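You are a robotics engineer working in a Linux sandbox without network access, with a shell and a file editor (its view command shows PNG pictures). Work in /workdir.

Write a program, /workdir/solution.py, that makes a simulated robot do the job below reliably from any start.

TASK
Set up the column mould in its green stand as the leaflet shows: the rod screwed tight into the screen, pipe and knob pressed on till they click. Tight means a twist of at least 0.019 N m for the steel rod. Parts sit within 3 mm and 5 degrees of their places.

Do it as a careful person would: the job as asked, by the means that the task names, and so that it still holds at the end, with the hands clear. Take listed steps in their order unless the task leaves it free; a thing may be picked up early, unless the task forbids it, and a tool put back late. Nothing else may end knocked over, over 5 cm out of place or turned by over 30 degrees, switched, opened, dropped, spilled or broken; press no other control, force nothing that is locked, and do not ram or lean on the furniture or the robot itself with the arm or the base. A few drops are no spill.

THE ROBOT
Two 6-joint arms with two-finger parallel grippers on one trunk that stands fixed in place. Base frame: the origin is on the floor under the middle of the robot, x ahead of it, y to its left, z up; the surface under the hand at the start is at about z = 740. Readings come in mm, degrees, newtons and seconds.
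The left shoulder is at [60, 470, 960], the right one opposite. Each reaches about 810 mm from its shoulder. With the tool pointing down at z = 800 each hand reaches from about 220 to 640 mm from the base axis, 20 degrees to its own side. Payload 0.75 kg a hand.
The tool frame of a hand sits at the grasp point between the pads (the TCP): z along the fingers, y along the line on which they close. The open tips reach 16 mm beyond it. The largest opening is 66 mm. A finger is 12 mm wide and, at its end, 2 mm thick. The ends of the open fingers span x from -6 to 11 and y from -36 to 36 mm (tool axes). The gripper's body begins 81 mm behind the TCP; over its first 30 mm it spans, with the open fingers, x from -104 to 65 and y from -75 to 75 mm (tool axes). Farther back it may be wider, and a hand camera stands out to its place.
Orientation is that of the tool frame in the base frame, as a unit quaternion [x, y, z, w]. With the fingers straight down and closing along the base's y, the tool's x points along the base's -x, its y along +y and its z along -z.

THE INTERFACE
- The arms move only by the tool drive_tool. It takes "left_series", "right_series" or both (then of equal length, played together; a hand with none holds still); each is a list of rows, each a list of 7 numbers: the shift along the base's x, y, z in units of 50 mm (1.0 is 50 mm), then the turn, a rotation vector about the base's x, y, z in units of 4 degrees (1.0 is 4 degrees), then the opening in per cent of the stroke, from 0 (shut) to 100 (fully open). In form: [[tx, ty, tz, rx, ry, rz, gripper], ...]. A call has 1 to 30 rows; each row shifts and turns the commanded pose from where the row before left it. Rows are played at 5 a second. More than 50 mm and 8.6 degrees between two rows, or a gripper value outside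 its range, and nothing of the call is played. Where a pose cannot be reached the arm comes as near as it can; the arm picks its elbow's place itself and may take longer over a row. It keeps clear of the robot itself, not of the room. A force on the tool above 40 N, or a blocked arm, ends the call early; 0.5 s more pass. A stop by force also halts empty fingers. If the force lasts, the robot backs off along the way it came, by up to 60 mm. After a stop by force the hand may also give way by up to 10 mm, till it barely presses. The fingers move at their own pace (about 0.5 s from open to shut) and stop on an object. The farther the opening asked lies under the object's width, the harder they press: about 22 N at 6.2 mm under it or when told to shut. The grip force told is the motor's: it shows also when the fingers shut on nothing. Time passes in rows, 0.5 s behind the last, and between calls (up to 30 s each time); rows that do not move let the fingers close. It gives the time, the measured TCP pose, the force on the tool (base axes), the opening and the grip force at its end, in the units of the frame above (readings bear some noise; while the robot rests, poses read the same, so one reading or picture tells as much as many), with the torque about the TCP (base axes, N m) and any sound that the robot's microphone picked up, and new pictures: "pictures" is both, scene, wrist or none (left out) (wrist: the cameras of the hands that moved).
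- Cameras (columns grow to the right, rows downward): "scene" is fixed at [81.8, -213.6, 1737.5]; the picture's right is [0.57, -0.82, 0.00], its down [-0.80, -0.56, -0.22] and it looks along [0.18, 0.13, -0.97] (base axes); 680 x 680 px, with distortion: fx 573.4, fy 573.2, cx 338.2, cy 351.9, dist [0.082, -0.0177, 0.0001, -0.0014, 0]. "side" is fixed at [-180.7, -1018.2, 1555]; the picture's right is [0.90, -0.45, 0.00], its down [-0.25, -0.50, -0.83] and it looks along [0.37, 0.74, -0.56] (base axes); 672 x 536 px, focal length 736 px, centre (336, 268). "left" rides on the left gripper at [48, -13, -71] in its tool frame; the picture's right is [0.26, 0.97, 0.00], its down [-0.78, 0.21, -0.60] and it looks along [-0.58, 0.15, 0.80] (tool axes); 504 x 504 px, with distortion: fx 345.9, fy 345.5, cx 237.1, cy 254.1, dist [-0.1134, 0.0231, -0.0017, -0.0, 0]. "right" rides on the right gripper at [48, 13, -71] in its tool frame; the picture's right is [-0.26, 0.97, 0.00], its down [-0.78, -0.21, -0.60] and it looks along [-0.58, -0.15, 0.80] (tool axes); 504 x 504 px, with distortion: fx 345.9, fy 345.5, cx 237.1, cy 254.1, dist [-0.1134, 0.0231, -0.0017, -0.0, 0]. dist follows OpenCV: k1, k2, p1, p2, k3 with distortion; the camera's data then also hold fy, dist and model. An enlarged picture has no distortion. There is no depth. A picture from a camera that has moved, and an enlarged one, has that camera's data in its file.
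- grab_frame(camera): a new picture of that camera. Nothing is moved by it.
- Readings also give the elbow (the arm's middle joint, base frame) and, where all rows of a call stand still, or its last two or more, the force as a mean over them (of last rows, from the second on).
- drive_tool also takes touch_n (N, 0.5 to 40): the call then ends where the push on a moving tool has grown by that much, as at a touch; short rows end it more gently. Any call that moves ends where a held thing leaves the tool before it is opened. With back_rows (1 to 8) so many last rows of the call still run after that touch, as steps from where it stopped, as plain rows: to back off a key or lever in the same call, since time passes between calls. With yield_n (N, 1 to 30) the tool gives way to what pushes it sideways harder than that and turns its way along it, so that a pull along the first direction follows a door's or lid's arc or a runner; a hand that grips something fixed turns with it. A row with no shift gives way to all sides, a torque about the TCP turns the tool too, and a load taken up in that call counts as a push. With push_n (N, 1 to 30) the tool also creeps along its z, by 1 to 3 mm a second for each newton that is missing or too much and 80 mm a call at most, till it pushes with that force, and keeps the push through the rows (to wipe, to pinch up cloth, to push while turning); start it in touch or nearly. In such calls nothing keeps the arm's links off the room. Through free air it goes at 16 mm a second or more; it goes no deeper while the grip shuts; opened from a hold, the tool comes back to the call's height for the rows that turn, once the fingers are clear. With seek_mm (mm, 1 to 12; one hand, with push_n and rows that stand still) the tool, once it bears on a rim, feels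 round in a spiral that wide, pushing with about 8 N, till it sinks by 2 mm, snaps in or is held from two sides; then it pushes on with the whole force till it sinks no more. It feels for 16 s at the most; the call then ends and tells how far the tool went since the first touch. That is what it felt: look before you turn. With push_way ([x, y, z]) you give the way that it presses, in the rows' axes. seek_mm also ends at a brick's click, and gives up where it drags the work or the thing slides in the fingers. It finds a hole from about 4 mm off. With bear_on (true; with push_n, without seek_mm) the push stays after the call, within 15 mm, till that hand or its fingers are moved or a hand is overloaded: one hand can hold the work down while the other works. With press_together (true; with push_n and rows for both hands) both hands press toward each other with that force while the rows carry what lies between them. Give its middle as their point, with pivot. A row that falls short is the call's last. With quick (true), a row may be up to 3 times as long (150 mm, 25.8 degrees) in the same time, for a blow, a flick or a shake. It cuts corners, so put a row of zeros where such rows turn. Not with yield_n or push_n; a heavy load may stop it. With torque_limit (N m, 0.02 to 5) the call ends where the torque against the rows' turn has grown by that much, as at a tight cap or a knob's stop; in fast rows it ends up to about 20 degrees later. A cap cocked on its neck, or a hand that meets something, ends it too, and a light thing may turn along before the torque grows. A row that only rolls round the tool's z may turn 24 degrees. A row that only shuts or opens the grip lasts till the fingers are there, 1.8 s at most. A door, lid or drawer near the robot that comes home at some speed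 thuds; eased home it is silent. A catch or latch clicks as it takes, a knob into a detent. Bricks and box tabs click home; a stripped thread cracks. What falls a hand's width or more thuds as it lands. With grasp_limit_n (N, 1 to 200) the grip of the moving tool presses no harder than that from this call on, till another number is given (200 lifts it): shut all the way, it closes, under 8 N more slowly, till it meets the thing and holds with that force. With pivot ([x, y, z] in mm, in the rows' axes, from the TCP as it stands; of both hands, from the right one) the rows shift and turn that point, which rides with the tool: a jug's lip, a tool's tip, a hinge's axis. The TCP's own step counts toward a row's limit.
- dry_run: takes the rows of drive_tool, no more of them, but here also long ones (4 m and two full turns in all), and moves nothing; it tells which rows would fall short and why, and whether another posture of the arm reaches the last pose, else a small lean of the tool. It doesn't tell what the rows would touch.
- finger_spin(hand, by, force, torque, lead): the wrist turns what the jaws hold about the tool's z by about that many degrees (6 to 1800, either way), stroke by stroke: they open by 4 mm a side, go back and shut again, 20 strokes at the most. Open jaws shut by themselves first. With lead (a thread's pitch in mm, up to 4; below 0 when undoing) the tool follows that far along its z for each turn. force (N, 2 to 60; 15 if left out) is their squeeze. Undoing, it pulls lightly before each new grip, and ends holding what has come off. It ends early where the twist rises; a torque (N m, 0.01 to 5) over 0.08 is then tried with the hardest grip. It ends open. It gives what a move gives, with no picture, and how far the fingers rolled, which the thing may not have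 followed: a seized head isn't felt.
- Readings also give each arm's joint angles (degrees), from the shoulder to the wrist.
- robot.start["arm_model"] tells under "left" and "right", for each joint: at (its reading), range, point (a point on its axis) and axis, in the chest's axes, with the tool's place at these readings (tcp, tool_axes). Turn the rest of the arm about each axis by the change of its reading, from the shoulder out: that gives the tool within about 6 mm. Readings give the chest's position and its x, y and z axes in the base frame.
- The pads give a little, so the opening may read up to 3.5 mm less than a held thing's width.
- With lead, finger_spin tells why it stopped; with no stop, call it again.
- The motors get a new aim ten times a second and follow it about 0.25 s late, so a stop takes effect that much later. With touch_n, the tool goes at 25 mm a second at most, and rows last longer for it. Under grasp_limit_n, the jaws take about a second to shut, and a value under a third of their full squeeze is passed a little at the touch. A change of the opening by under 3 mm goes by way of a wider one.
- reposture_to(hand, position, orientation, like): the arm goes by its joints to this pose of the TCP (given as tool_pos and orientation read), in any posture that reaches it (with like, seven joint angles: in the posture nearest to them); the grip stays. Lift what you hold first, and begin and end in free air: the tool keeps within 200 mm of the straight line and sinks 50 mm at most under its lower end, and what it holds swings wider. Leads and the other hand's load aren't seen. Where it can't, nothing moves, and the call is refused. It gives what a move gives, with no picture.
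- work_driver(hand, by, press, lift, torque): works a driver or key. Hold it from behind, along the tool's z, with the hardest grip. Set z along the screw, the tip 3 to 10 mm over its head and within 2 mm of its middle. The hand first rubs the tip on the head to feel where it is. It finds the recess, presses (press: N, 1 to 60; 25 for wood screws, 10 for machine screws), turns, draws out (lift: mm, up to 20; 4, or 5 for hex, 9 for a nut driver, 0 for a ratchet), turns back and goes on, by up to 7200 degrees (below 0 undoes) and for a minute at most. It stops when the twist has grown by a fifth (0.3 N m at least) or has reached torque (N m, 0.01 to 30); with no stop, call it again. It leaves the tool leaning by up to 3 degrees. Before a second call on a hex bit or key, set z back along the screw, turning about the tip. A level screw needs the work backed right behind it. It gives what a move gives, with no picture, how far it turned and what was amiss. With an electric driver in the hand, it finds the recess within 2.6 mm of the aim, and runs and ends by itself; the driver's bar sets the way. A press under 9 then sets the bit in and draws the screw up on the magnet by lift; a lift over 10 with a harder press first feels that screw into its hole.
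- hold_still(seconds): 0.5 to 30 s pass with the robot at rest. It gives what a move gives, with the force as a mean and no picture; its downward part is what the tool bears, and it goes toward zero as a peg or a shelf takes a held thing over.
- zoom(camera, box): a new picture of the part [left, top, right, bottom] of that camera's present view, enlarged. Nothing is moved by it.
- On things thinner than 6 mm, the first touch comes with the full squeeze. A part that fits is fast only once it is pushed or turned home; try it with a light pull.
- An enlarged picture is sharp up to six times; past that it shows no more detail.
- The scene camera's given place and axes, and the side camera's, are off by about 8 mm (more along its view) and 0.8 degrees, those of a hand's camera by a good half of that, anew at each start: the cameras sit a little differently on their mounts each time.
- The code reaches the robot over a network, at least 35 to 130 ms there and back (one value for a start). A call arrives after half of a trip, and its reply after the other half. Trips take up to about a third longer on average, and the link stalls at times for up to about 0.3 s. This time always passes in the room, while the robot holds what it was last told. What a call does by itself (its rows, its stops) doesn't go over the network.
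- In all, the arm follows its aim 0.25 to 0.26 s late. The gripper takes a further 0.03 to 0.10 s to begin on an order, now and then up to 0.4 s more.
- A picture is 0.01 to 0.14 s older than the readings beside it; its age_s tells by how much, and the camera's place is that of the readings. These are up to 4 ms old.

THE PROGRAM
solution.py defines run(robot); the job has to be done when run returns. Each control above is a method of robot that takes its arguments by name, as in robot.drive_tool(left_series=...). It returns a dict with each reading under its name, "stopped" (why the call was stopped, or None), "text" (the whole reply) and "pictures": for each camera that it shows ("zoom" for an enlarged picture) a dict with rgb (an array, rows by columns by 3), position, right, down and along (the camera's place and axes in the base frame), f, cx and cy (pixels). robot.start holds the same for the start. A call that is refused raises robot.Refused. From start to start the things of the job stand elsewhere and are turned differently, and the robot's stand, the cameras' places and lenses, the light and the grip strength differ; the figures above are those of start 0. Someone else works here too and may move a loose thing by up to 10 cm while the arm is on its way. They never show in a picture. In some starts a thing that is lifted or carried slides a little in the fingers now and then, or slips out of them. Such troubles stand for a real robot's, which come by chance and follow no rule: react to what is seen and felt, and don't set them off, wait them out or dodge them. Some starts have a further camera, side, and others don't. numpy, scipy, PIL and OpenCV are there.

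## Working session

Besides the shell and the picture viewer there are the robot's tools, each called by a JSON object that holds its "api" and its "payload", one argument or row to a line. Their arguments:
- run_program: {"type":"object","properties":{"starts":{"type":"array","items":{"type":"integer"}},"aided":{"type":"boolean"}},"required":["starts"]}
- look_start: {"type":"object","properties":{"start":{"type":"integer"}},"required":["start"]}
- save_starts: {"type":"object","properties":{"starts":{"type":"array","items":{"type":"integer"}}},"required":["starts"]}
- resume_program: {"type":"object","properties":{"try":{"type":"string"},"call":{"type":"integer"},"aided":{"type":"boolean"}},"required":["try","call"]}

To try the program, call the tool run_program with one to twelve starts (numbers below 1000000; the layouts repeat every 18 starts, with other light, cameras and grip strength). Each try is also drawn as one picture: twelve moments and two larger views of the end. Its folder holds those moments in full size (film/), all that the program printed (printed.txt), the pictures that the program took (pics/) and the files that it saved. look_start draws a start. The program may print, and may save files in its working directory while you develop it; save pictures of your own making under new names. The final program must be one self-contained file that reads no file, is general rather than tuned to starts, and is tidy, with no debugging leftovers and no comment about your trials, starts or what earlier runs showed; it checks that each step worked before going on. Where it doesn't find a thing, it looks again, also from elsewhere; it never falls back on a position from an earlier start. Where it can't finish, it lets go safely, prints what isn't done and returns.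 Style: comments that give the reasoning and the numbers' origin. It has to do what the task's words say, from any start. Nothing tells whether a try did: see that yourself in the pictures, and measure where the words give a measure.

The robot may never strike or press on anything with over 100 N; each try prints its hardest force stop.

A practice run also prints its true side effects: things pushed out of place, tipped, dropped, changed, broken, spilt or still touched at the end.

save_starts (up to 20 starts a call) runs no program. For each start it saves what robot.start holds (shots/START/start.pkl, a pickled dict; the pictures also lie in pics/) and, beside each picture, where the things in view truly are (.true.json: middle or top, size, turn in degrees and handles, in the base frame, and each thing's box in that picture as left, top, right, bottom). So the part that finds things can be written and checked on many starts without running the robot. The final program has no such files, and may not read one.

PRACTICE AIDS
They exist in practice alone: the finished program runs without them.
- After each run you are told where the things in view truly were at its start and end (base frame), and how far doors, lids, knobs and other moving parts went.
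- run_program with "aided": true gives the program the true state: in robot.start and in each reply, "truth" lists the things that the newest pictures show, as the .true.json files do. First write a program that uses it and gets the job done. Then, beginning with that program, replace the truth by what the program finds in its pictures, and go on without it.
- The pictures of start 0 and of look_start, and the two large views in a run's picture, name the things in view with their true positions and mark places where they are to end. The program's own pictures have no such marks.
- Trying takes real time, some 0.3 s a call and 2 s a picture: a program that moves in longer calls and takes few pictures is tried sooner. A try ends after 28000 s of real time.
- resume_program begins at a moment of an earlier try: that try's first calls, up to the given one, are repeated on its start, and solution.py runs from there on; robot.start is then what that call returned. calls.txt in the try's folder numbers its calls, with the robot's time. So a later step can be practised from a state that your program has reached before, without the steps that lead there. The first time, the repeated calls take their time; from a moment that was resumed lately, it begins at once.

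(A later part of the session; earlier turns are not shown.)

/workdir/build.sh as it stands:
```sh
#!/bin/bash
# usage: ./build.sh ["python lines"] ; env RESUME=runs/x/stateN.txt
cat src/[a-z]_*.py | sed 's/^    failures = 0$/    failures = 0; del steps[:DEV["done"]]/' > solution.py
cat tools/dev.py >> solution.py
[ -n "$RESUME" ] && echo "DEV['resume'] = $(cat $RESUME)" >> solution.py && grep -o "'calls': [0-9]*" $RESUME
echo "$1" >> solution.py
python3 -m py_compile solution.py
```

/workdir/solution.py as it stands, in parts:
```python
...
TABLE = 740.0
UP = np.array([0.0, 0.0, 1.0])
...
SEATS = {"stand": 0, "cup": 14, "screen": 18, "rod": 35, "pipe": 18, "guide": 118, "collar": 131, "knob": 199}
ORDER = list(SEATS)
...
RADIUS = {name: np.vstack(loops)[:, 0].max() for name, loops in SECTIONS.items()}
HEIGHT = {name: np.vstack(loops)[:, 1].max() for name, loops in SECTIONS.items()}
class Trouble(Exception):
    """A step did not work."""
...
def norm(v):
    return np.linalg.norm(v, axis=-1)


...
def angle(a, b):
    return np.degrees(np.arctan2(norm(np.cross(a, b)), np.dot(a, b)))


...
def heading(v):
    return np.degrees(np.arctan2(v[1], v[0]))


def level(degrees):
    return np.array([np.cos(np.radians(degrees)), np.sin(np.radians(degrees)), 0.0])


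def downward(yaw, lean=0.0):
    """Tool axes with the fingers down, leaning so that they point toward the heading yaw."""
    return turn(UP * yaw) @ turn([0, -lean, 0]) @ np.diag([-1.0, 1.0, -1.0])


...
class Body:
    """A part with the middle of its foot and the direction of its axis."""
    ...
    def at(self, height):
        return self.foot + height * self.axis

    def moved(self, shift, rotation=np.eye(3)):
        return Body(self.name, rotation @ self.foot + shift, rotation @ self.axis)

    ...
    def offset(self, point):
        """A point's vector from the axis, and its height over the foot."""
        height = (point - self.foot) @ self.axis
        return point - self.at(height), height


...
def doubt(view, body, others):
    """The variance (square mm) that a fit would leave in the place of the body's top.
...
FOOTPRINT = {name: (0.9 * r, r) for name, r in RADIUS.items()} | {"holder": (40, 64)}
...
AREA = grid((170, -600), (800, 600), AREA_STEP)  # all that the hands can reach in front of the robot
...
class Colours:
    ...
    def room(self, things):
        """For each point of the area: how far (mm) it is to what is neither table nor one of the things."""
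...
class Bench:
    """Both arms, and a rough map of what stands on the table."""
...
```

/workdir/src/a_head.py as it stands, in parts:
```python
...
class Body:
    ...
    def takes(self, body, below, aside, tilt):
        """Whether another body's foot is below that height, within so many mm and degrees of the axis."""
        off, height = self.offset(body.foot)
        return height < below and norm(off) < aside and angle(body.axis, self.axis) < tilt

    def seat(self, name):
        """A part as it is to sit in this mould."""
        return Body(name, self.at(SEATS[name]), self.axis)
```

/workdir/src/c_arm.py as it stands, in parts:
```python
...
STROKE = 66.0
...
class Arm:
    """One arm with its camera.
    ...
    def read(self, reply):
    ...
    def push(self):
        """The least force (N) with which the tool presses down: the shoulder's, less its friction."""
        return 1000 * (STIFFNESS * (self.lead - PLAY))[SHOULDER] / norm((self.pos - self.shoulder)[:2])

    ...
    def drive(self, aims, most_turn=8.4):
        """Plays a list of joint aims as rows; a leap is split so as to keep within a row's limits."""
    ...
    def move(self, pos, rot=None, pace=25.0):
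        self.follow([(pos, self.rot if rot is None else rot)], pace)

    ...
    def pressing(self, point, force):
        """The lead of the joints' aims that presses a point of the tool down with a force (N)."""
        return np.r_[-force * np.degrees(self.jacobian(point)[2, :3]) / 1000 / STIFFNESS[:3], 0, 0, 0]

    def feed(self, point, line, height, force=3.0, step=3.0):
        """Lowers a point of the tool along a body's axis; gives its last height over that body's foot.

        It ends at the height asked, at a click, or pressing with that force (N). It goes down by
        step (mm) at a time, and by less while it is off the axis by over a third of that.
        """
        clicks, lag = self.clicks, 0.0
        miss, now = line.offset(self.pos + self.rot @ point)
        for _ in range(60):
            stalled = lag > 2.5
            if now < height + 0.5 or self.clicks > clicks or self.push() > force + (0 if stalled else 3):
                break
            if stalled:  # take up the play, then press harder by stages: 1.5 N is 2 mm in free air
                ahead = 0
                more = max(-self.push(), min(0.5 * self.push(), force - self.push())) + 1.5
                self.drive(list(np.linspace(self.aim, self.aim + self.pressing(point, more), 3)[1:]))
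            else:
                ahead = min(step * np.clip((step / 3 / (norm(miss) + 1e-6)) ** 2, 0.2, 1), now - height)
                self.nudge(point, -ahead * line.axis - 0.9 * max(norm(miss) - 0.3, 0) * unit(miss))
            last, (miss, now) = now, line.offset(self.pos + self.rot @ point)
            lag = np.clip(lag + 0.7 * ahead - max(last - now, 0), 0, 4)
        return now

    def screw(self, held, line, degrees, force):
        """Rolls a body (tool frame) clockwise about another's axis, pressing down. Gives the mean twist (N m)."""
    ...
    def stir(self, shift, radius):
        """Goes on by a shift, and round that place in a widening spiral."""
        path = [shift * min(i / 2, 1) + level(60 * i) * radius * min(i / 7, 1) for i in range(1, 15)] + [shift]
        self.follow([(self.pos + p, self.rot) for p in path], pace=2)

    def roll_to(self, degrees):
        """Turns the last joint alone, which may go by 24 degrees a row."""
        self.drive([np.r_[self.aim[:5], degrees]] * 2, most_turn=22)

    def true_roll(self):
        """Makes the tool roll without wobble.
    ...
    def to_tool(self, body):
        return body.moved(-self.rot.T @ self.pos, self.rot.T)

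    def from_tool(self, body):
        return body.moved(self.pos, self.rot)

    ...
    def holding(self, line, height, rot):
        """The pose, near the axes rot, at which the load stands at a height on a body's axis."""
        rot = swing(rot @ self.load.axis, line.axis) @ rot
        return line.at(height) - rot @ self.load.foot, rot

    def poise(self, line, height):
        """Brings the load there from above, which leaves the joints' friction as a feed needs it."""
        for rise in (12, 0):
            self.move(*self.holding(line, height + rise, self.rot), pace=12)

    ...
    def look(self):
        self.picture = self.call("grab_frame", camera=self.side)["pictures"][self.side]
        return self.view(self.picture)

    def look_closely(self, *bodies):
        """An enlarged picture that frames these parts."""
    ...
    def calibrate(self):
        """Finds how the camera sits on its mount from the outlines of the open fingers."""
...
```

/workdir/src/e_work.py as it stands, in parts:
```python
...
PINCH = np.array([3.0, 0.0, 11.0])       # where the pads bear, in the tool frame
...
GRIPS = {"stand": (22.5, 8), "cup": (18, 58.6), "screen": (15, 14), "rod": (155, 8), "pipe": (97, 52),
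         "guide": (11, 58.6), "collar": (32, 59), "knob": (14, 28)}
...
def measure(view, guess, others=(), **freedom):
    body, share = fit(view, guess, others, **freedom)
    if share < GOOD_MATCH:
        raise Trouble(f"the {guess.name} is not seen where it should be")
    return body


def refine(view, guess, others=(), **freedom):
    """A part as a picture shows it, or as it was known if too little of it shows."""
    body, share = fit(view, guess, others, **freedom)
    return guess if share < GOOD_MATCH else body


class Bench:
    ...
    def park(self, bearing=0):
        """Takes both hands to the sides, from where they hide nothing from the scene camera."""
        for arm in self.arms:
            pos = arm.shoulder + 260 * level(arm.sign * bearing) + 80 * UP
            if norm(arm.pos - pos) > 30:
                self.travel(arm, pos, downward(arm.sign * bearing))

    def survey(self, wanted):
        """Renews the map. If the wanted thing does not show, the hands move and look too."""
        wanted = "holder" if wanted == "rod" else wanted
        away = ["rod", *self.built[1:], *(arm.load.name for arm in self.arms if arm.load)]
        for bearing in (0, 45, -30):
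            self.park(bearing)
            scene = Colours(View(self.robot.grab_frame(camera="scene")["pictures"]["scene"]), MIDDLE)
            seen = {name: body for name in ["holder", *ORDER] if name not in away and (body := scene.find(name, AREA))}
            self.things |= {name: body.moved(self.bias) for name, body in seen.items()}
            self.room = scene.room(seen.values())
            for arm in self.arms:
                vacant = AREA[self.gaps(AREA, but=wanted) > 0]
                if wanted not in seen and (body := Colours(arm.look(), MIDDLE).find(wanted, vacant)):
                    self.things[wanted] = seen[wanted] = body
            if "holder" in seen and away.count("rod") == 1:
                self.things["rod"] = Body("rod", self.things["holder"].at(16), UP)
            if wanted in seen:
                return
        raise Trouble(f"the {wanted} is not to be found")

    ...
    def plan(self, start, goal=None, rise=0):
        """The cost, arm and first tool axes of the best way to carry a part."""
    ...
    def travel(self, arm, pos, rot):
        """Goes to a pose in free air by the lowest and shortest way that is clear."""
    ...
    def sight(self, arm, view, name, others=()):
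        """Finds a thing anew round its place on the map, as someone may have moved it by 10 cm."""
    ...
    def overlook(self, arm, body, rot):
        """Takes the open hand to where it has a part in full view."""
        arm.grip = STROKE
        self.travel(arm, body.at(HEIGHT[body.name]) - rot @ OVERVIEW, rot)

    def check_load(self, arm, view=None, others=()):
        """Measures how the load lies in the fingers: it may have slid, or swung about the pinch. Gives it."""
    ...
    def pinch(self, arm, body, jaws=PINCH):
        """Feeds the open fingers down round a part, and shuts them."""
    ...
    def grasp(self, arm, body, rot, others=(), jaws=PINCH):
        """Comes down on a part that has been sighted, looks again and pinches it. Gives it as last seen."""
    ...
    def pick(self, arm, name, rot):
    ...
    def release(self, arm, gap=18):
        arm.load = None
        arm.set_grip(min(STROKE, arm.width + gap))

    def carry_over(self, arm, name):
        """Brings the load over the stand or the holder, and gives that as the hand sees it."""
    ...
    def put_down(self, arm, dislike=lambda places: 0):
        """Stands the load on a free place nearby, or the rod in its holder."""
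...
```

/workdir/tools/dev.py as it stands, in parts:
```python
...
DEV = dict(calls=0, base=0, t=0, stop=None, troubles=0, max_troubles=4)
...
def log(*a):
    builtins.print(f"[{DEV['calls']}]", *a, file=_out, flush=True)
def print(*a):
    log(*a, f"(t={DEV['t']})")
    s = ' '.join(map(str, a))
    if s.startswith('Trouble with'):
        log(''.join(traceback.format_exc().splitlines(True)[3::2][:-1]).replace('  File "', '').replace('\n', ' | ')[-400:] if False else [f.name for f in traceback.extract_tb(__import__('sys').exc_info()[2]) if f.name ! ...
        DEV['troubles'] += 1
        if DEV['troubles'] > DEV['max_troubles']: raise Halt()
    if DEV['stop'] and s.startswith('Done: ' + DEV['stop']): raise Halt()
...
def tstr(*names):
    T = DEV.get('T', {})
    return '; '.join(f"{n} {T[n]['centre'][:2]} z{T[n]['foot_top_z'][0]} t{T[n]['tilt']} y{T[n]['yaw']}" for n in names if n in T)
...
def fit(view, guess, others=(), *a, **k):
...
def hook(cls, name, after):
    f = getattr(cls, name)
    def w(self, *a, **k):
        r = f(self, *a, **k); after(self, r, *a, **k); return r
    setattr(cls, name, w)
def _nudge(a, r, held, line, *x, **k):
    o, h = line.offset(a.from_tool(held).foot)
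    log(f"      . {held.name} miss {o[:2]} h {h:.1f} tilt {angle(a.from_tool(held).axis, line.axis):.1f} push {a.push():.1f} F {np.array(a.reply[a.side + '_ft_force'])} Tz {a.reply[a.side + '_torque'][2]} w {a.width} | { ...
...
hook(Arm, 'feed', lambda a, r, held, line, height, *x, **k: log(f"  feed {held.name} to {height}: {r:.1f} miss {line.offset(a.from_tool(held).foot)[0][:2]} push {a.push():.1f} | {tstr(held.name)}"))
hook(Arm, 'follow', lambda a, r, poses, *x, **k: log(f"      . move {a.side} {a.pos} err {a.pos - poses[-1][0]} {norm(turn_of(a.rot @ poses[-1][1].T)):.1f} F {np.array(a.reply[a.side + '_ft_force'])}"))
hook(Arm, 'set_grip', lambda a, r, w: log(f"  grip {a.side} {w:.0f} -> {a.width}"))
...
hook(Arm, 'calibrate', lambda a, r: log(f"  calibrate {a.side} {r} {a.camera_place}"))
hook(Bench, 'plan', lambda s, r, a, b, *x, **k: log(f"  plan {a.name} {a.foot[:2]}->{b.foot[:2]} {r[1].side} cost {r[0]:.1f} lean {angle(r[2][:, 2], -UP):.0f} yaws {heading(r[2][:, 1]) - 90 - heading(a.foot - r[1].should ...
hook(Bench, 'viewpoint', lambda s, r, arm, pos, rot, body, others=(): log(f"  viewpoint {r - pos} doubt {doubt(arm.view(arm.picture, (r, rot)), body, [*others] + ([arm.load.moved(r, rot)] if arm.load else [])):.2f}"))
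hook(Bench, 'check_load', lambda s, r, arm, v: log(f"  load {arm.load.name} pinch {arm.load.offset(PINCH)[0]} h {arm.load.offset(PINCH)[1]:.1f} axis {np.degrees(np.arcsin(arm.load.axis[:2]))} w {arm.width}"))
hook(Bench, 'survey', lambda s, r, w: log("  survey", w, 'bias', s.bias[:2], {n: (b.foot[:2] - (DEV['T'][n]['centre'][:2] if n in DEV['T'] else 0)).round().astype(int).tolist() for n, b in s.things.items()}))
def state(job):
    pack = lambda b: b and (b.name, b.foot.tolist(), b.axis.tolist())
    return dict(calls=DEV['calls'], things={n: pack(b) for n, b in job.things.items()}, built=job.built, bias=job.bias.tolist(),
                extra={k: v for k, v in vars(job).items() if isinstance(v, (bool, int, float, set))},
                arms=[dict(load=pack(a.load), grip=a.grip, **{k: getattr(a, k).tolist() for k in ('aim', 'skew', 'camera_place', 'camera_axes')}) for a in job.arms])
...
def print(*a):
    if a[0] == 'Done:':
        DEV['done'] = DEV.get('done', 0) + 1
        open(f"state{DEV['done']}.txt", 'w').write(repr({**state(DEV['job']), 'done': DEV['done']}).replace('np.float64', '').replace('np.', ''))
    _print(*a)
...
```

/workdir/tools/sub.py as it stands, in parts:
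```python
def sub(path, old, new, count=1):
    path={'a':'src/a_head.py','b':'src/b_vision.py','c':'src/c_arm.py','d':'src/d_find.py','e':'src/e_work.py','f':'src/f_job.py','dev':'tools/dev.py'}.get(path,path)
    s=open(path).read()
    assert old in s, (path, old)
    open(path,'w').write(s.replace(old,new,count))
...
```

```bash
cd /workdir
python3 - <<'EOF'
p='src/e_work.py'; s=open(p).read()
s=s.replace('''        away = ["rod", *self.built[1:], *(arm.load.name for arm in self.arms if arm.load)]
''','''        taken = self.built[1:] + [arm.load.name for arm in self.arms if arm.load]
        names = [name for name in ["holder", *ORDER] if name not in ["rod", *taken]]
''').replace('''for name in ["holder", *ORDER] if name not in away and (body''','''for name in names if (body''').replace('away.count("rod") == 1','"rod" not in taken')
open(p,'w').write(s)
EOF
cat > src/f_job.py <<'EOF'


# ---------------------------------------------------------------- the job

# For each part: the rims that it must get past, as the part that takes it and the height of its
# foot in the mould when the two meet.
ENTRIES = {"cup": [("stand", 24)], "screen": [("cup", 40)], "rod": [("screen", 40)], "pipe": [("cup", 40)],
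           "guide": [("rod", 200), ("pipe", 128)], "collar": [("guide", 139)], "knob": [("rod", 210)]}
# Where a part is tried in turn, from the axis as measured; the chamfers catch about 1.5 mm.
SEARCH = [np.zeros(3)] * 3 + [1.7 * level(a) for a in (0, 180, 90, 270)]
SNAP_FORCES = {"pipe": 12, "knob": 25}  # the most (N) that they are pressed with


class Job(Bench):

    def __init__(self, robot):
        super().__init__(robot)
        self.twists = []  # of each stroke on the rod

    def driver(self):
        """The arm that fetches and turns the rod."""
        return min(self.arms, key=lambda arm: norm(arm.shoulder - self.things["holder"].foot))

    def prepare(self):
        """Calibrates the hand cameras on the fingers, and the scene camera on a hand's view of the stand."""
        self.survey("holder")
        for arm in self.arms:
            for bearing in (0, 45, -30):
                self.park(bearing)
                if arm.calibrate():
                    break
            else:
                raise Trouble(f"the {arm.side} camera does not make out the fingers")
        if "stand" not in self.things:
            self.survey("stand")
        _, arm, rot = self.plan(self.things["stand"])
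        self.overlook(arm, self.things["stand"], rot)
        sighted = self.sight(arm, arm.look(), "stand")
        self.survey("stand")
        self.bias = self.bias + (sighted.foot - self.things["stand"].foot) * [1, 1, 0]

    def draw_stand(self):
        """Slides the stand, too heavy to lift, to where a hand can turn the rod from straight above."""
        self.empty_hands()
        self.survey("stand")
        start, places = self.things["stand"].foot, (AREA + self.bias).reshape(-1, 3)

        def off_track(points, ends):
            way = ends - start
            share = np.clip(((points - start) * way).sum(-1) / np.maximum(norm(way) ** 2, 1), 0, 1)
            return norm(points - start - share[..., None] * way) - RADIUS["stand"]

        cost = norm(places - start) / 200 + (np.maximum(95 - self.room.ravel(), 0) / 10) ** 2
        for arm in self.arms:  # pointing down a hand is at ease up to 460 mm, leaning up to 560 mm
            easy = 460 if arm is self.driver() else 560
            cost += (np.maximum(norm((places - arm.shoulder)[:, :2]) - easy, 0) / 60) ** 2
        in_way = {name: off_track(body.foot, places) - FOOTPRINT[name][1] < min(20, norm(body.foot - start) - 135)
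                  if name == "holder" else off_track(body.foot, places) - RADIUS[name] < 20
                  for name, body in self.things.items() if name not in ("stand", "rod")}
        best = np.argmin(cost + sum(blocks * (100 if name == "holder" else 0.7) for name, blocks in in_way.items()))
        goal = Body("stand", places[best], UP)
        if norm(goal.foot - start) < 20:
            return
        for name in [name for name, blocks in in_way.items() if blocks[best]]:
            _, arm, rot = self.plan(self.things[name])
            self.pick(arm, name, rot)
            self.put_down(arm, lambda spots: (np.maximum(160 - off_track(spots, goal.foot), 0) / 50) ** 4)
            self.park()
        _, arm, rot = self.plan(self.things["stand"], goal)
        self.overlook(arm, self.things["stand"], rot)
        stand = self.sight(arm, arm.look(), "stand").seat("stand")
        if norm((stand.foot - start)[:2]) > 30:
            raise Trouble("the stand has been moved")
        # Pinching the socket's wall on the leading side lets the stand trail instead of swinging round.
        stand = self.grasp(arm, stand, rot, jaws=PINCH + [0, np.copysign(33.5, (start - goal.foot) @ rot[:, 1]), 0])
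        arm.move(arm.pos + (goal.foot - stand.foot) * [1, 1, 0], pace=5)
        self.things["stand"] = goal
        arm.relax()
        self.release(arm)
        arm.move(arm.pos + UP * 35, pace=10)
        self.overlook(arm, goal, rot)
        if norm((self.sight(arm, arm.look(), "stand").foot - goal.foot)[:2]) > 30:
            raise Trouble("the stand did not come all the way")

    # ---- putting a part in

    def fetch(self, name):
        """Picks a part up, unless it is in a hand already. Gives that arm."""
        for arm in self.arms:
            if arm.load:
                if self.failures > 1:
                    self.survey("stand")
                return arm
        for last in (False, True):
            self.survey(name)
            mould = self.mould()
            cost, arm, rot = self.plan(self.things[name], mould.seat(name), HEIGHT[mould.name] + 28 - SEATS[name])
            cost_alone, other, other_rot = self.plan(self.things[name])
            if last or cost < cost_alone + 12:
                break
            # No one grip suits both ends, so the part is first stood nearer to the stand.
            self.pick(other, name, other_rot)
            self.put_down(other, lambda spots: norm(spots - mould.foot) / 80)
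        self.pick(arm, name, rot)
        return arm

    def parts(self, mould, but=None):
        return [mould.seat(name) for name in self.built if name != but]

    def aim(self, arm, mould, taker):
        """Measures load and mould closely. Gives the mould, and the axis of the part that takes the load."""
        view = arm.look_closely(mould, arm.from_tool(arm.load))
        held = self.check_load(arm, view, [mould])
        mould = refine(view, mould, [held], slack=7, tilt=1)
        part = mould.seat(taker)
        part = refine(arm.look_closely(part), part, [held, *self.parts(mould, but=taker)],
                      slack=5 if taker == "screen" else 1.5, height=0.5, tilt=0.2)
        return mould, mould.moved(mould.offset(part.at(HEIGHT[taker]))[0])

    def tries(self, arm, mould, taker, entry):
        """Feeds the load on to a rim, anew each time. Yields the axis, and the load where it got to."""
        line = mould
        for aside in SEARCH:
            arm.feed(arm.load.foot, line, entry + 20, step=9 if arm.load.name == "guide" else 18)
            arm.feed(arm.load.foot, line.moved(aside), entry + 8, step=5)
            mould, line = self.aim(arm, mould, taker)
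            if line.moved(aside).takes(arm.from_tool(arm.load), np.inf, aside=4, tilt=2.5):
                arm.feed(arm.load.foot, line.moved(aside), entry - 6)
                yield line, self.check_load(arm, others=[mould])
            arm.poise(line, entry + 15)
        raise Trouble(f"the {arm.load.name} does not go in")

    def bring(self, name):
        """Brings a part just over the mould. Gives the arm, and the mould as it sees it."""
        arm = self.fetch(name)
        mould = self.carry_over(arm, "stand")
        arm.poise(mould, HEIGHT[mould.name] + 16)
        return arm, mould

    def lay_in(self, name):
        """Feeds a part in till it is past the rims that it could catch on. Gives the arm and the axis."""
        arm, line = self.bring(name)
        for taker, entry in ENTRIES[name]:
            for line, held in self.tries(arm, line, taker, entry):
                if line.takes(held, entry - 3.5, aside=6, tilt=5):
                    break
        return arm, line

    def let_down(self, arm, force=2.0):
        """Feeds the load straight on till it bears with that force (N) or clicks, and lets go."""
        held = arm.from_tool(arm.load)
        arm.feed(arm.load.foot, held, -35, force, step=5)
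        if arm.push() > 5:
            arm.relax()
        self.release(arm, gap=9 if held.name == "screen" else 18)  # the cup leaves the fingers little room

    def sits(self, part, line):
        """Whether a part is in its place; the screen has 4 mm of play till the pipe is in."""
        return line.takes(part, SEATS[part.name] + 3, aside=6 if part.name == "screen" else 4, tilt=5)

    def retake(self, name):
        """Looks in the mould for a part that is missing. True if it sits; else it is taken out."""
        if name in self.things or not self.failures or any(arm.load for arm in self.arms):
            return False
        self.survey("stand")
        if name != "rod" and name in self.things and norm(self.things[name].foot - self.mould().foot) > 100:
            return False
        self.things.pop(name, None)
        part = self.mould().seat(name)
        _, arm, rot = self.plan(part)
        self.overlook(arm, part, rot)
        mould = self.sight(arm, arm.look(), "stand", [part])
        part = mould.seat(name)
        part, share = fit(arm.look_closely(part), part, self.parts(mould), slack=10, tilt=5)
        if share < 0.72:  # more than usual is asked, as the mould has rims of the same size
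            return False
        if name not in ("rod", *SNAP_FORCES) and self.sits(part, mould):
            return True
        arm.load = arm.to_tool(self.grasp(arm, part, rot, self.parts(mould)))
        self.get_clear(arm)
        return False

    def put_in(self, name):
        if not self.retake(name):
            arm, line = self.lay_in(name)
            self.let_down(arm)
            arm.move(arm.pos + UP * 40, pace=8)
            part = line.seat(name)
            if not self.sits(measure(arm.look_closely(part), part, self.parts(line), slack=6), line):
                raise Trouble(f"the {name} does not sit in its place")
        self.built.append(name)

    # ---- the rod

    def start_rod(self):
        """Starts the rod's thread. It is not let go till the screen hangs on it, or it might topple."""
        self.retake("rod")
        arm, mould = self.bring("rod")
        for line, _ in self.tries(arm, mould, *ENTRIES["rod"][0]):
            rot = arm.rot
            arm.screw(arm.load, line, 120, force=4)
            arm.move(arm.pos + UP * 16, pace=3)
            rod = self.check_load(arm)
            view = arm.look_closely(line.seat("cup"))
            cup = measure(view, line.seat("cup"), [rod, *self.parts(line, but="cup")], slack=6)
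            hanging = Body("screen", rod.at(-21), rod.axis)
            screen = measure(view, hanging.moved(UP * -5), [cup, rod], slack=6, height=10)
            if norm(screen.foot - hanging.foot) < cup.offset(screen.foot)[1] - 4:
                break
            arm.move(*arm.holding(rod, 0, rot), pace=5)
        arm.move(*arm.holding(cup, 29, arm.rot), pace=3)
        self.let_down(arm)
        self.built.append("rod")
        arm.move(arm.pos + UP * 50, pace=8)

    def tighten_rod(self):
        """Turns the rod, stroke by stroke, till the screen turns along against the cup's friction."""
        self.survey("stand")
        arm = self.driver()
        rot = downward(heading(self.things["stand"].foot - arm.shoulder))
        arm.grip = STROKE
        self.travel(arm, self.mould().at(HEIGHT["mould to rod"] + 45) - rot @ PINCH, rot)
        mould = self.sight(arm, arm.look(), "stand")
        arm.true_roll()
        arm.roll_to(-155)
        others, jaws = self.parts(mould, but="rod"), Body("rod", PINCH, -UP)
        rod = self.grasp(arm, mould.seat("rod"), arm.rot, others)
        for _ in range(10):
            force = 4 if len(self.twists) < 7 else 7
            line = Body("rod", arm.from_tool(jaws).foot, UP)
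            arm.bear(PINCH, force - arm.push())
            self.twists.append(arm.screw(jaws, line, 160 - arm.q[5], force))
            arm.relax()
            self.release(arm, gap=20)
            if len(self.twists) >= 7 and self.twists[-1] > min(self.twists) + 0.03:
                arm.move(arm.pos + UP * 50, pace=8)
                arm.roll_to(0)
                return
            arm.roll_to(-155)
            rod = measure(arm.look_closely(rod), rod, others, slack=5, height=2, tilt=1.5)
            arm.move(rod.at(GRIPS["rod"][0]) - arm.rot @ PINCH)
            self.pinch(arm, rod)
        raise Trouble("the rod's twist does not rise")

    # ---- the parts that click

    def clicked(self):
        return any(arm.clicks for arm in self.arms)

    def ease_screen(self, arm, line):
        """Lifts the screen by its rod and stirs it, till the pipe drops off its rim; then holds the pipe again."""
        pipe, rod, rot = line.seat("pipe"), line.seat("rod"), arm.rot
        arm.move(rod.at(HEIGHT["rod"] + 40) - rot @ PINCH, pace=12)
        rod = self.grasp(arm, rod, rot, [pipe])
        foot = arm.to_tool(rod).foot
        arm.stir(UP * 9 - line.offset(rod.foot)[0], 4)
        arm.feed(foot, line, SEATS["rod"] - 8, force=1, step=5)
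        self.release(arm, gap=STROKE)
        arm.load = arm.to_tool(self.grasp(arm, pipe, rot, self.parts(line)))

    def press_on(self, name):
        if not self.failures:
            for arm in self.arms:
                arm.clicks = 0
        if not self.clicked():
            self.retake(name)
            arm, line = self.lay_in(name)
            for tries_left in (3, 2, 1, 0):
                self.let_down(arm, 0 if self.clicked() else SNAP_FORCES[name])
                if self.clicked():
                    break
                if name != "pipe" or not tries_left:
                    raise Trouble(f"the {name} did not click")
                self.ease_screen(arm, line)
            self.get_clear(arm)
        self.built.append(name)

    # ---- getting clear

    def get_clear(self, arm):
        """Lifts a hand out of whatever it was working on. It keeps a load that is not yet fast."""
        if not arm.load or arm.width < GRIPS[arm.load.name][1] - 6 or (arm.load.name in SNAP_FORCES and arm.clicks):
            arm.relax()
            self.release(arm, gap=9)
        rise = min(45, 900 - arm.pos[2])
        if "stand" in self.things and norm(self.mould().offset(arm.pos)[0]) < 50:
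            lowest = min(arm.pos[2] - 17, arm.from_tool(arm.load).foot[2] if arm.load else np.inf)
            rise = TABLE + HEIGHT[self.mould().name] + 40 - lowest
        if rise > 0:
            arm.move(arm.pos + UP * rise, pace=10)

    def empty_hands(self):
        for arm in self.arms:
            if arm.load:
                self.put_down(arm)

    def recover(self):
        """Makes ready for another try. After three that failed, a part is gripped afresh."""
        for arm in self.arms:
            self.get_clear(arm)
        if self.failures % 3 == 0:
            self.empty_hands()


def run(robot):
    job = Job(robot)
    steps = [("finding the stand", job.prepare),
             ("bringing the stand within reach", job.draw_stand),
             ("the cup in the stand", lambda: job.put_in("cup")),
             ("the screen in the cup", lambda: job.put_in("screen")),
             ("the rod in the screen", job.start_rod),
             ("the rod screwed tight", job.tighten_rod),
             ("the pipe pressed home", lambda: job.press_on("pipe")),
             ("the guide on the pipe", lambda: job.put_in("guide")),
             ("the collar in the guide", lambda: job.put_in("collar")),
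             ("the knob pressed on", lambda: job.press_on("knob"))]
    while steps and job.failures < 6:
        try:
            if job.failures:
                job.recover()
            steps[0][1]()
            job.failures = 0
            print("Done:", steps.pop(0)[0])
        except (Trouble, robot.Refused) as trouble:
            job.failures += 1
            print(f"Trouble with {steps[0][0]}: {trouble}")
    try:
        if steps:
            job.recover()
        job.park()
    except (Trouble, robot.Refused) as trouble:
        print("Trouble getting clear:", trouble)
    if steps:
        print("Not done:", "; ".join(name for name, _ in steps))
EOF
python3 - <<'EOF'
p='src/c_arm.py'; s=open(p).read()
s=s.replace('''    def feed(self''','''    def bear(self, point, force):
        self.drive(list(np.linspace(self.aim, self.aim + self.pressing(point, force), 3)[1:]))

    def relax(self):
        """Stops pressing and pulling."""
        self.move(self.pos)

    def feed(self''')
s=s.replace('''                more = max(-self.push(), min(0.5 * self.push(), force - self.push())) + 1.5
                self.drive(list(np.linspace(self.aim, self.aim + self.pressing(point, more), 3)[1:]))
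''','''                self.bear(point, max(-self.push(), min(0.5 * self.push(), force - self.push())) + 1.5)
''')
open(p,'w').write(s)
p='tools/dev.py'; s=open(p).read()
i=s.index('def _nudge'); j=s.index("hook(Arm, 'follow'")
s=s[:i]+'''def _step(tag):
    def f(a, r, point, *x, **k):
        line = DEV.get('line'); name = a.load.name if a.load else line.name if line else ''
        o, h = line.offset(a.pos + a.rot @ point) if line else (a.pos + a.rot @ point, a.pos[2])
        log(f"      . {tag} {name} miss {o[:2]} h {h:.1f} push {a.push():.1f} F {np.array(a.reply[a.side + '_ft_force'])} w {a.width} | {tstr(name)}")
    return f
hook(Arm, 'nudge', _step('n')); hook(Arm, 'bear', _step('b'))
_feed = Arm.feed
def feed(a, point, line, height, *x, **k):
    DEV['line'] = line; c = DEV['calls']
    try: r = _feed(a, point, line, height, *x, **k)
    finally: DEV['line'] = None
    name = a.load.name if a.load else line.name
    if DEV['calls'] > c: log(f"  feed {name} to {height}: {r:.1f} n {DEV['calls'] - c} miss {line.offset(a.pos + a.rot @ point)[0][:2]} push {a.push():.1f} | {tstr(name)}")
    return r
Arm.feed = feed
hook(Arm, 'screw', lambda a, r, held, line, *x, **k: log(f"  screw twist {r:.3f} miss {line.offset(a.from_tool(held).foot)[0][:2]} z {a.pos[2]} push {a.push():.1f} | {tstr('rod', 'screen', 'cup')}"))
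hook(Arm, 'stir', lambda a, r, *x, **k: log(f"  stir | {tstr('rod', 'screen', 'pipe', 'cup')}"))
hook(Body, 'takes', lambda l, r, b, below, **k: log(f"  takes {b.name} {r} off {l.offset(b.foot)[0][:2]} h {l.offset(b.foot)[1]:.1f}<{below} tilt {angle(b.axis, l.axis):.1f}"))
'''+s[j:]
i=s.index("hook(Bench, 'plan'"); j=s.index("hook(Bench, 'survey'")
s=s[:i]+'''hook(Bench, 'plan', lambda s, r, a, b=None, *x, **k: log(f"  plan {a.name} {a.foot[:2]}->{(b or a).foot[:2]} {r[1].side} cost {r[0]:.1f} lean {angle(r[2][:, 2], -UP):.0f} yaw {heading(r[2][:, 1]) - 90 - heading(a.foot - r[1].shoulder):.0f}"))
hook(Bench, 'viewpoint', lambda s, r, arm, pos, rot, body: log(f"  viewpoint {r - pos} yaw {heading(rot[:, 1]) - 90 - heading(pos - arm.shoulder):.0f} doubt {doubt(arm.view(arm.picture, (r, rot)), body, [arm.load.moved(r, rot)]):.2f}"))
hook(Bench, 'check_load', lambda s, r, arm, *x, **k: log(f"  load {arm.load.name} pinch {arm.load.offset(PINCH)[0]} h {arm.load.offset(PINCH)[1]:.1f} axis {np.degrees(np.arcsin(arm.load.axis[:2]))} w {arm.width}"))
'''+s[j:]
s=s.replace("isinstance(v, (bool, int, float, set))}","k in ('twists', 'failures')}")
open(p,'w').write(s)
p='build.sh'; s=open(p).read()
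s=s.replace('''sed 's/^    failures = 0$/    failures = 0; del steps[:DEV["done"]]/' ''','''sed 's/^    while steps and job.failures/    del steps[:DEV["done"]]\\n&/' ''')
open(p,'w').write(s)
EOF
./build.sh "DEV['max_troubles']=5"; grep -n -B1 -A1 'del steps' solution.py; python3 -m pyflakes solution.py 2>/dev/null | head; nproc
```

```text
1404-             ("the knob pressed on", lambda: job.press_on("knob"))]
1405:    del steps[:DEV["done"]]
1406-    while steps and job.failures < 6:
2
```

```bash
cd /workdir
python3 - <<'EOF'
p='src/c_arm.py'; s=open(p).read()
s=s.replace('''        self.drive([np.r_[self.aim[:5], degrees]] * 2, most_turn=22)
''','''        aims = np.linspace(self.aim, np.r_[self.aim[:5], degrees], 2 + int(abs(degrees - self.aim[5]) / 20))
        self.drive([*aims[1:], aims[-1]], most_turn=24)
''')
open(p,'w').write(s)
EOF
cat src/[a-e]_*.py > solution.py; cat >> solution.py <<'EOF'
def run(robot):
    B = Bench(robot); B.park(); arm = B.arms[1]; np.set_printoptions(precision=1, suppress=True)
    print(robot.start['arm_model']['right']['range'])
    arm.move(arm.shoulder + [420, 50, 20], downward(5)); arm.move(arm.shoulder + [420, 50, 0], downward(5))
    f = arm.roll_to
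    def g(d):
        t = arm.reply['time']; f(d); print(d, round(arm.reply['time'] - t, 1), arm.pos, np.degrees(arm.rot[:2, 2]), arm.q[5].round(1), arm.reply['text'].split('\n')[0][:100])
    arm.roll_to = g
    arm.true_roll(); g(-155); g(155); g(-155)
EOF
```

```text
(no output)
```

{"api": "run_program", "payload": {
  "starts": [1],
  "aided": true
}}

```text
start 1: the program ran to its end; ended at 39 s after 20 calls; force stops 0; side effects: none; picture: runs/038_start1/film.png
truly, at the start (base frame, mm): iron stand middle [478.0, -4.0, 752.0], turned 169.0 degrees; end cup middle [258.0, 116.0, 753.0], turned -80.0 degrees; flower screen middle [454.0, 143.0, 751.0], turned 154.0 degrees; rod guide middle [282.0, -155.0, 750.0], turned 98.0 degrees; pouring collar middle [324.0, -20.0, 760.0], turned 128.0 degrees; steel rod middle [402.0, -166.0, 843.0], turned -64.0 degrees; mould pipe middle [519.0, 241.0, 795.0], turned -150.0 degrees; pull knob middle [303.0, -290.0, 751.0], turned -174.0 degrees; rod holder middle [402.0, -166.0, 764.0], turned -64.0 degrees
truly, at the end (base frame, mm): iron stand middle [478.0, -4.0, 752.0], turned 169.0 degrees; end cup middle [258.0, 116.0, 753.0], turned -80.0 degrees; flower screen middle [454.0, 143.0, 751.0], turned 154.0 degrees; rod guide middle [282.0, -155.0, 750.0], turned 98.0 degrees; pouring collar middle [324.0, -20.0, 760.0], turned 128.0 degrees; steel rod middle [402.0, -166.0, 843.0], turned -64.0 degrees; mould pipe middle [519.0, 241.0, 795.0], turned -150.0 degrees; pull knob middle [303.0, -290.0, 751.0], turned -174.0 degrees; rod holder middle [402.0, -166.0, 764.0], turned -64.0 degrees; column mould leaflet middle [692.0, -76.0, 873.0], turned -87.0 degrees
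[[-175.0, 175.0], [-104.0, 70.0], [0.0, 0.0], [2.0, 178.0], [-175.0, 175.0], [-105.0, 126.0], [-175.0, 175.0]]
-135 2.3 [ 479.5 -421.5  956.4] [-2.3 -1.8] -134.5 time: 17.5
-45 1.8 [ 482.  -420.9  956. ] [-1.8  0. ] -46.5 time: 19.3
45 1.8 [ 481.3 -421.4  947.8] [-1.1 -0.8] 44.4 time: 21.1
135 1.8 [ 478.7 -422.2  947.2] [-1.5 -2.6] 135.6 time: 22.9
135 1.0 [ 479.  -422.1  947.6] [-1.5 -2.7] 135.4 time: 23.9
45 1.9 [ 479.  -421.2  948. ] [-1.5 -2. ] 44.9 time: 25.8
-45 1.8 [ 478.8 -421.1  950.6] [-1.8 -1.8] -45.4 time: 27.6
-135 1.8 [ 479.6 -422.1  953.5] [-1.8 -2.5] -134.7 time: 29.4
-155 1.2 [ 480.1 -422.   953.6] [-1.5 -2.4] -154.9 time: 30.6
155 4.0 [ 480.1 -421.8  953.8] [-1.6 -2.5] 154.6 time: 34.6
-155 4.0 [ 480.6 -421.7  953.7] [-1.4 -2.5] -155.4 time: 38.6
```

```bash
cd /workdir; ./build.sh "DEV['max_troubles']=4"
```

```text
(no output)
```

{"api": "run_program", "payload": {
  "starts": [1,2,16,11],
  "aided": true
}}

```text
start 1: the program ran to its end; ended at 537 s after 428 calls; force stops 0; side effects: col rod is still touched; picture: runs/039_start1/film.png
truly, at the start (base frame, mm): iron stand middle [478.0, -4.0, 752.0], turned 169.0 degrees; end cup middle [258.0, 116.0, 753.0], turned -80.0 degrees; flower screen middle [454.0, 143.0, 751.0], turned 154.0 degrees; rod guide middle [282.0, -155.0, 750.0], turned 98.0 degrees; pouring collar middle [324.0, -20.0, 760.0], turned 128.0 degrees; steel rod middle [402.0, -166.0, 843.0], turned -64.0 degrees; mould pipe middle [519.0, 241.0, 795.0], turned -150.0 degrees; pull knob middle [303.0, -290.0, 751.0], turned -174.0 degrees; rod holder middle [402.0, -166.0, 764.0], turned -64.0 degrees
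truly, at the end (base frame, mm): iron stand middle [333.0, -29.0, 752.0], turned 169.0 degrees; end cup middle [364.0, 38.0, 760.0], turned -102.0 degrees; flower screen middle [328.0, -22.0, 769.0], turned -113.0 degrees; rod guide middle [282.0, -155.0, 750.0], turned 98.0 degrees; pouring collar middle [443.0, -363.0, 760.0], turned 88.0 degrees; steel rod middle [307.0, -31.0, 863.0], turned -107.0 degrees; mould pipe middle [519.0, 241.0, 795.0], turned -150.0 degrees; pull knob middle [303.0, -290.0, 751.0], turned -174.0 degrees; rod holder middle [426.0, -164.0, 764.0], turned -63.0 degrees; column mould leaflet middle [692.0, -76.0, 873.0], turned -87.0 degrees
done 4 troubles 5 calls 428 t 536.7 cpu 76

start 2: the program ran to its end; ended at 441 s after 322 calls; force stops 0; side effects: col rod is still touched; picture: runs/039_start2/film.png
truly, at the start (base frame, mm): iron stand middle [520.0, -86.0, 752.0], turned 2.0 degrees; end cup middle [648.0, 33.0, 753.0], turned 3.0 degrees; flower screen middle [565.0, -432.0, 751.0], turned 160.0 degrees; rod guide middle [388.0, -149.0, 750.0], turned -177.0 degrees; pouring collar middle [462.0, 194.0, 760.0], turned -71.0 degrees; steel rod middle [499.0, -249.0, 843.0], turned -92.0 degrees; mould pipe middle [558.0, 43.0, 795.0], turned -173.0 degrees; pull knob middle [365.0, -328.0, 751.0], turned 117.0 degrees; rod holder middle [499.0, -249.0, 764.0], turned -92.0 degrees
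truly, at the end (base frame, mm): iron stand middle [430.0, -33.0, 752.0], turned 1.0 degrees; end cup middle [430.0, -34.0, 767.0], turned 59.0 degrees; flower screen middle [426.0, -37.0, 769.0], turned 172.0 degrees; rod guide middle [388.0, -149.0, 750.0], turned -177.0 degrees; pouring collar middle [462.0, 194.0, 760.0], turned -71.0 degrees; steel rod middle [497.0, -256.0, 875.0], turned -89.0 degrees; mould pipe middle [540.0, 11.0, 795.0], turned 166.0 degrees; pull knob middle [365.0, -328.0, 751.0], turned 117.0 degrees; rod holder middle [499.0, -249.0, 764.0], turned -92.0 degrees; column mould leaflet middle [831.0, -136.0, 873.0], turned -102.0 degrees
done 4 troubles 5 calls 322 t 441.4 cpu 72

start 16: the program ran to its end; ended at 651 s after 466 calls; force stops 0; side effects: col pipe is still touched; picture: runs/039_start16/film.png
truly, at the start (base frame, mm): iron stand middle [359.0, -23.0, 752.0], turned -81.0 degrees; end cup middle [270.0, 114.0, 753.0], turned 130.0 degrees; flower screen middle [391.0, 122.0, 751.0], turned -98.0 degrees; rod guide middle [395.0, -340.0, 750.0], turned 106.0 degrees; pouring collar middle [352.0, 241.0, 760.0], turned 177.0 degrees; steel rod middle [410.0, -169.0, 843.0], turned -85.0 degrees; mould pipe middle [471.0, 111.0, 795.0], turned -31.0 degrees; pull knob middle [484.0, -38.0, 751.0], turned -9.0 degrees; rod holder middle [410.0, -169.0, 764.0], turned -85.0 degrees; column mould leaflet middle [699.0, -103.0, 873.0], turned -94.0 degrees
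truly, at the end (base frame, mm): iron stand middle [290.0, -56.0, 752.0], turned -79.0 degrees; end cup middle [290.0, -56.0, 767.0], turned 158.0 degrees; flower screen middle [286.0, -58.0, 769.0], turned -114.0 degrees; rod guide middle [395.0, -340.0, 750.0], turned 106.0 degrees; pouring collar middle [352.0, 241.0, 760.0], turned 177.0 degrees; steel rod middle [286.0, -58.0, 863.0], turned 127.0 degrees; mould pipe middle [250.0, 12.0, 1031.0], turned -54.0 degrees; pull knob middle [484.0, -38.0, 751.0], turned -9.0 degrees; rod holder middle [410.0, -169.0, 764.0], turned -85.0 degrees
done 6 troubles 5 calls 466 t 650.3 cpu 82

start 11: the program ran to its end; ended at 641 s after 506 calls; force stops 0; side effects: col pipe is still touched; picture: runs/039_start11/film.png
truly, at the start (base frame, mm): iron stand middle [327.0, 44.0, 752.0], turned 102.0 degrees; end cup middle [314.0, -121.0, 753.0], turned -103.0 degrees; flower screen middle [256.0, -340.0, 751.0], turned -76.0 degrees; rod guide middle [423.0, -90.0, 750.0], turned -93.0 degrees; pouring collar middle [342.0, 225.0, 760.0], turned 122.0 degrees; steel rod middle [452.0, -242.0, 843.0], turned -119.0 degrees; mould pipe middle [482.0, 135.0, 795.0], turned -173.0 degrees; pull knob middle [258.0, -211.0, 751.0], turned -130.0 degrees; rod holder middle [452.0, -242.0, 764.0], turned -119.0 degrees; column mould leaflet middle [704.0, -91.0, 873.0], turned -72.0 degrees
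truly, at the end (base frame, mm): iron stand middle [329.0, -11.0, 752.0], turned 100.0 degrees; end cup middle [329.0, -11.0, 767.0], turned -91.0 degrees; flower screen middle [331.0, -10.0, 769.0], turned -67.0 degrees; rod guide middle [423.0, -90.0, 750.0], turned -93.0 degrees; pouring collar middle [342.0, 225.0, 760.0], turned 122.0 degrees; steel rod middle [331.0, -10.0, 863.0], turned 115.0 degrees; mould pipe middle [284.0, 57.0, 1032.0], turned 164.0 degrees; pull knob middle [258.0, -211.0, 751.0], turned -130.0 degrees; rod holder middle [452.0, -242.0, 764.0], turned -119.0 degrees
done 6 troubles 5 calls 506 t 640.5 cpu 75
```

```bash
cd /workdir; for d in runs/039_*; do echo == $d; grep -E 'Done|Trouble|!!|Error' $d/out.txt | cut -c1-170; done
```

```text
== runs/039_start1
[23] Done: finding the stand (t=37.6)
[114] Done: bringing the stand within reach (t=162.4)
[169] Done: the cup in the stand (t=230.5)
[220] Done: the screen in the cup (t=292.5)
[274] Trouble with the rod in the screen: the screen is not seen where it should be (t=353.7)
[313] Trouble with the rod in the screen: the cup is not seen where it should be (t=396.0)
[349]    !! drive_tool stopped=None ['right hand out of reach, approached as far as the arm can: row 6 (row 6: joint 5 at its end (1 is at the shoulder); short by 7.0 mm 
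[352] Trouble with the rod in the screen: the cup is not seen where it should be (t=442.7)
[382] Trouble with the rod in the screen: the rod could not be put down (t=484.3)
[424]    !! drive_tool stopped=None ['right hand out of reach, approached as far as the arm can: row 6 (row 6: joint 4, 6 at its end (1 is at the shoulder); short by 30.0
[425]    !! drive_tool stopped=None ['right hand out of reach, approached as far as the arm can: row 1 (row 1: joint 4, 6 at its end (1 is at the shoulder); short by 4.0 
[426]    !! drive_tool stopped=None ["right hand out of reach, approached as far as the arm can: row 2 (row 2: the arm can't take that pose from this posture; short by 32
[427]    !! drive_tool stopped=None ["right hand out of reach, approached as far as the arm can: row 1 (row 1: the arm can't take that pose from this posture; short by 9.
[428] Trouble with the rod in the screen: the rod is not seen in the fingers (t=536.7)
== runs/039_start11
[22] Done: finding the stand (t=31.4)
[67] Trouble with bringing the stand within reach: the stand is not seen where it should be (t=89.3)
[101] Done: bringing the stand within reach (t=138.2)
[149] Done: the cup in the stand (t=193.3)
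[205] Done: the screen in the cup (t=252.1)
[280] Done: the rod in the screen (t=330.1)
[417] Done: the rod screwed tight (t=531.0)
[445] Trouble with the pipe pressed home: the stand is not seen near its place (t=564.6)
[450] Trouble with the pipe pressed home: the stand is not seen near its place (t=570.2)
[462] Trouble with the pipe pressed home: the stand is not seen near its place (t=588.3)
[506] Trouble with the pipe pressed home: the stand is not seen near its place (t=640.5)
== runs/039_start16
[21] Done: finding the stand (t=31.6)
[46] Done: bringing the stand within reach (t=68.9)
[105] Done: the cup in the stand (t=144.2)
[172] Done: the screen in the cup (t=226.4)
[232] Done: the rod in the screen (t=297.6)
[366] Done: the rod screwed tight (t=511.1)
[395] Trouble with the pipe pressed home: the stand is not seen near its place (t=550.4)
[400] Trouble with the pipe pressed home: the stand is not seen near its place (t=556.3)
[413] Trouble with the pipe pressed home: the stand is not seen near its place (t=577.1)
[454] Trouble with the pipe pressed home: the stand is not seen near its place (t=630.3)
[466] Trouble with the pipe pressed home: the stand is not seen near its place (t=650.3)
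== runs/039_start2
[22] Done: finding the stand (t=35.6)
[47] Done: bringing the stand within reach (t=78.7)
[57]    !! drive_tool stopped=None ['left hand out of reach, approached as far as the arm can: row 1 (row 1: joint 2 at its end (1 is at the shoulder); short by 8.0 mm an
[60]    !! drive_tool stopped=None ['left hand out of reach, approached as far as the arm can: row 1 (row 1: joint 2 at its end (1 is at the shoulder); short by 8.0 mm an
[64]    !! drive_tool stopped=None ['left hand out of reach, approached as far as the arm can: row 1 (row 1: joint 2 at its end (1 is at the shoulder); short by 4.0 mm an
[66] Trouble with the cup in the stand: the fingers missed the cup (t=113.0)
[122] Done: the cup in the stand (t=195.1)
[176] Done: the screen in the cup (t=259.2)
[227] Trouble with the rod in the screen: the screen is not seen where it should be (t=321.6)
[260] Trouble with the rod in the screen: the screen is not seen where it should be (t=360.0)
[298] Trouble with the rod in the screen: the cup is not seen where it should be (t=406.2)
[322] Trouble with the rod in the screen: the rod could not be put down (t=441.4)
```

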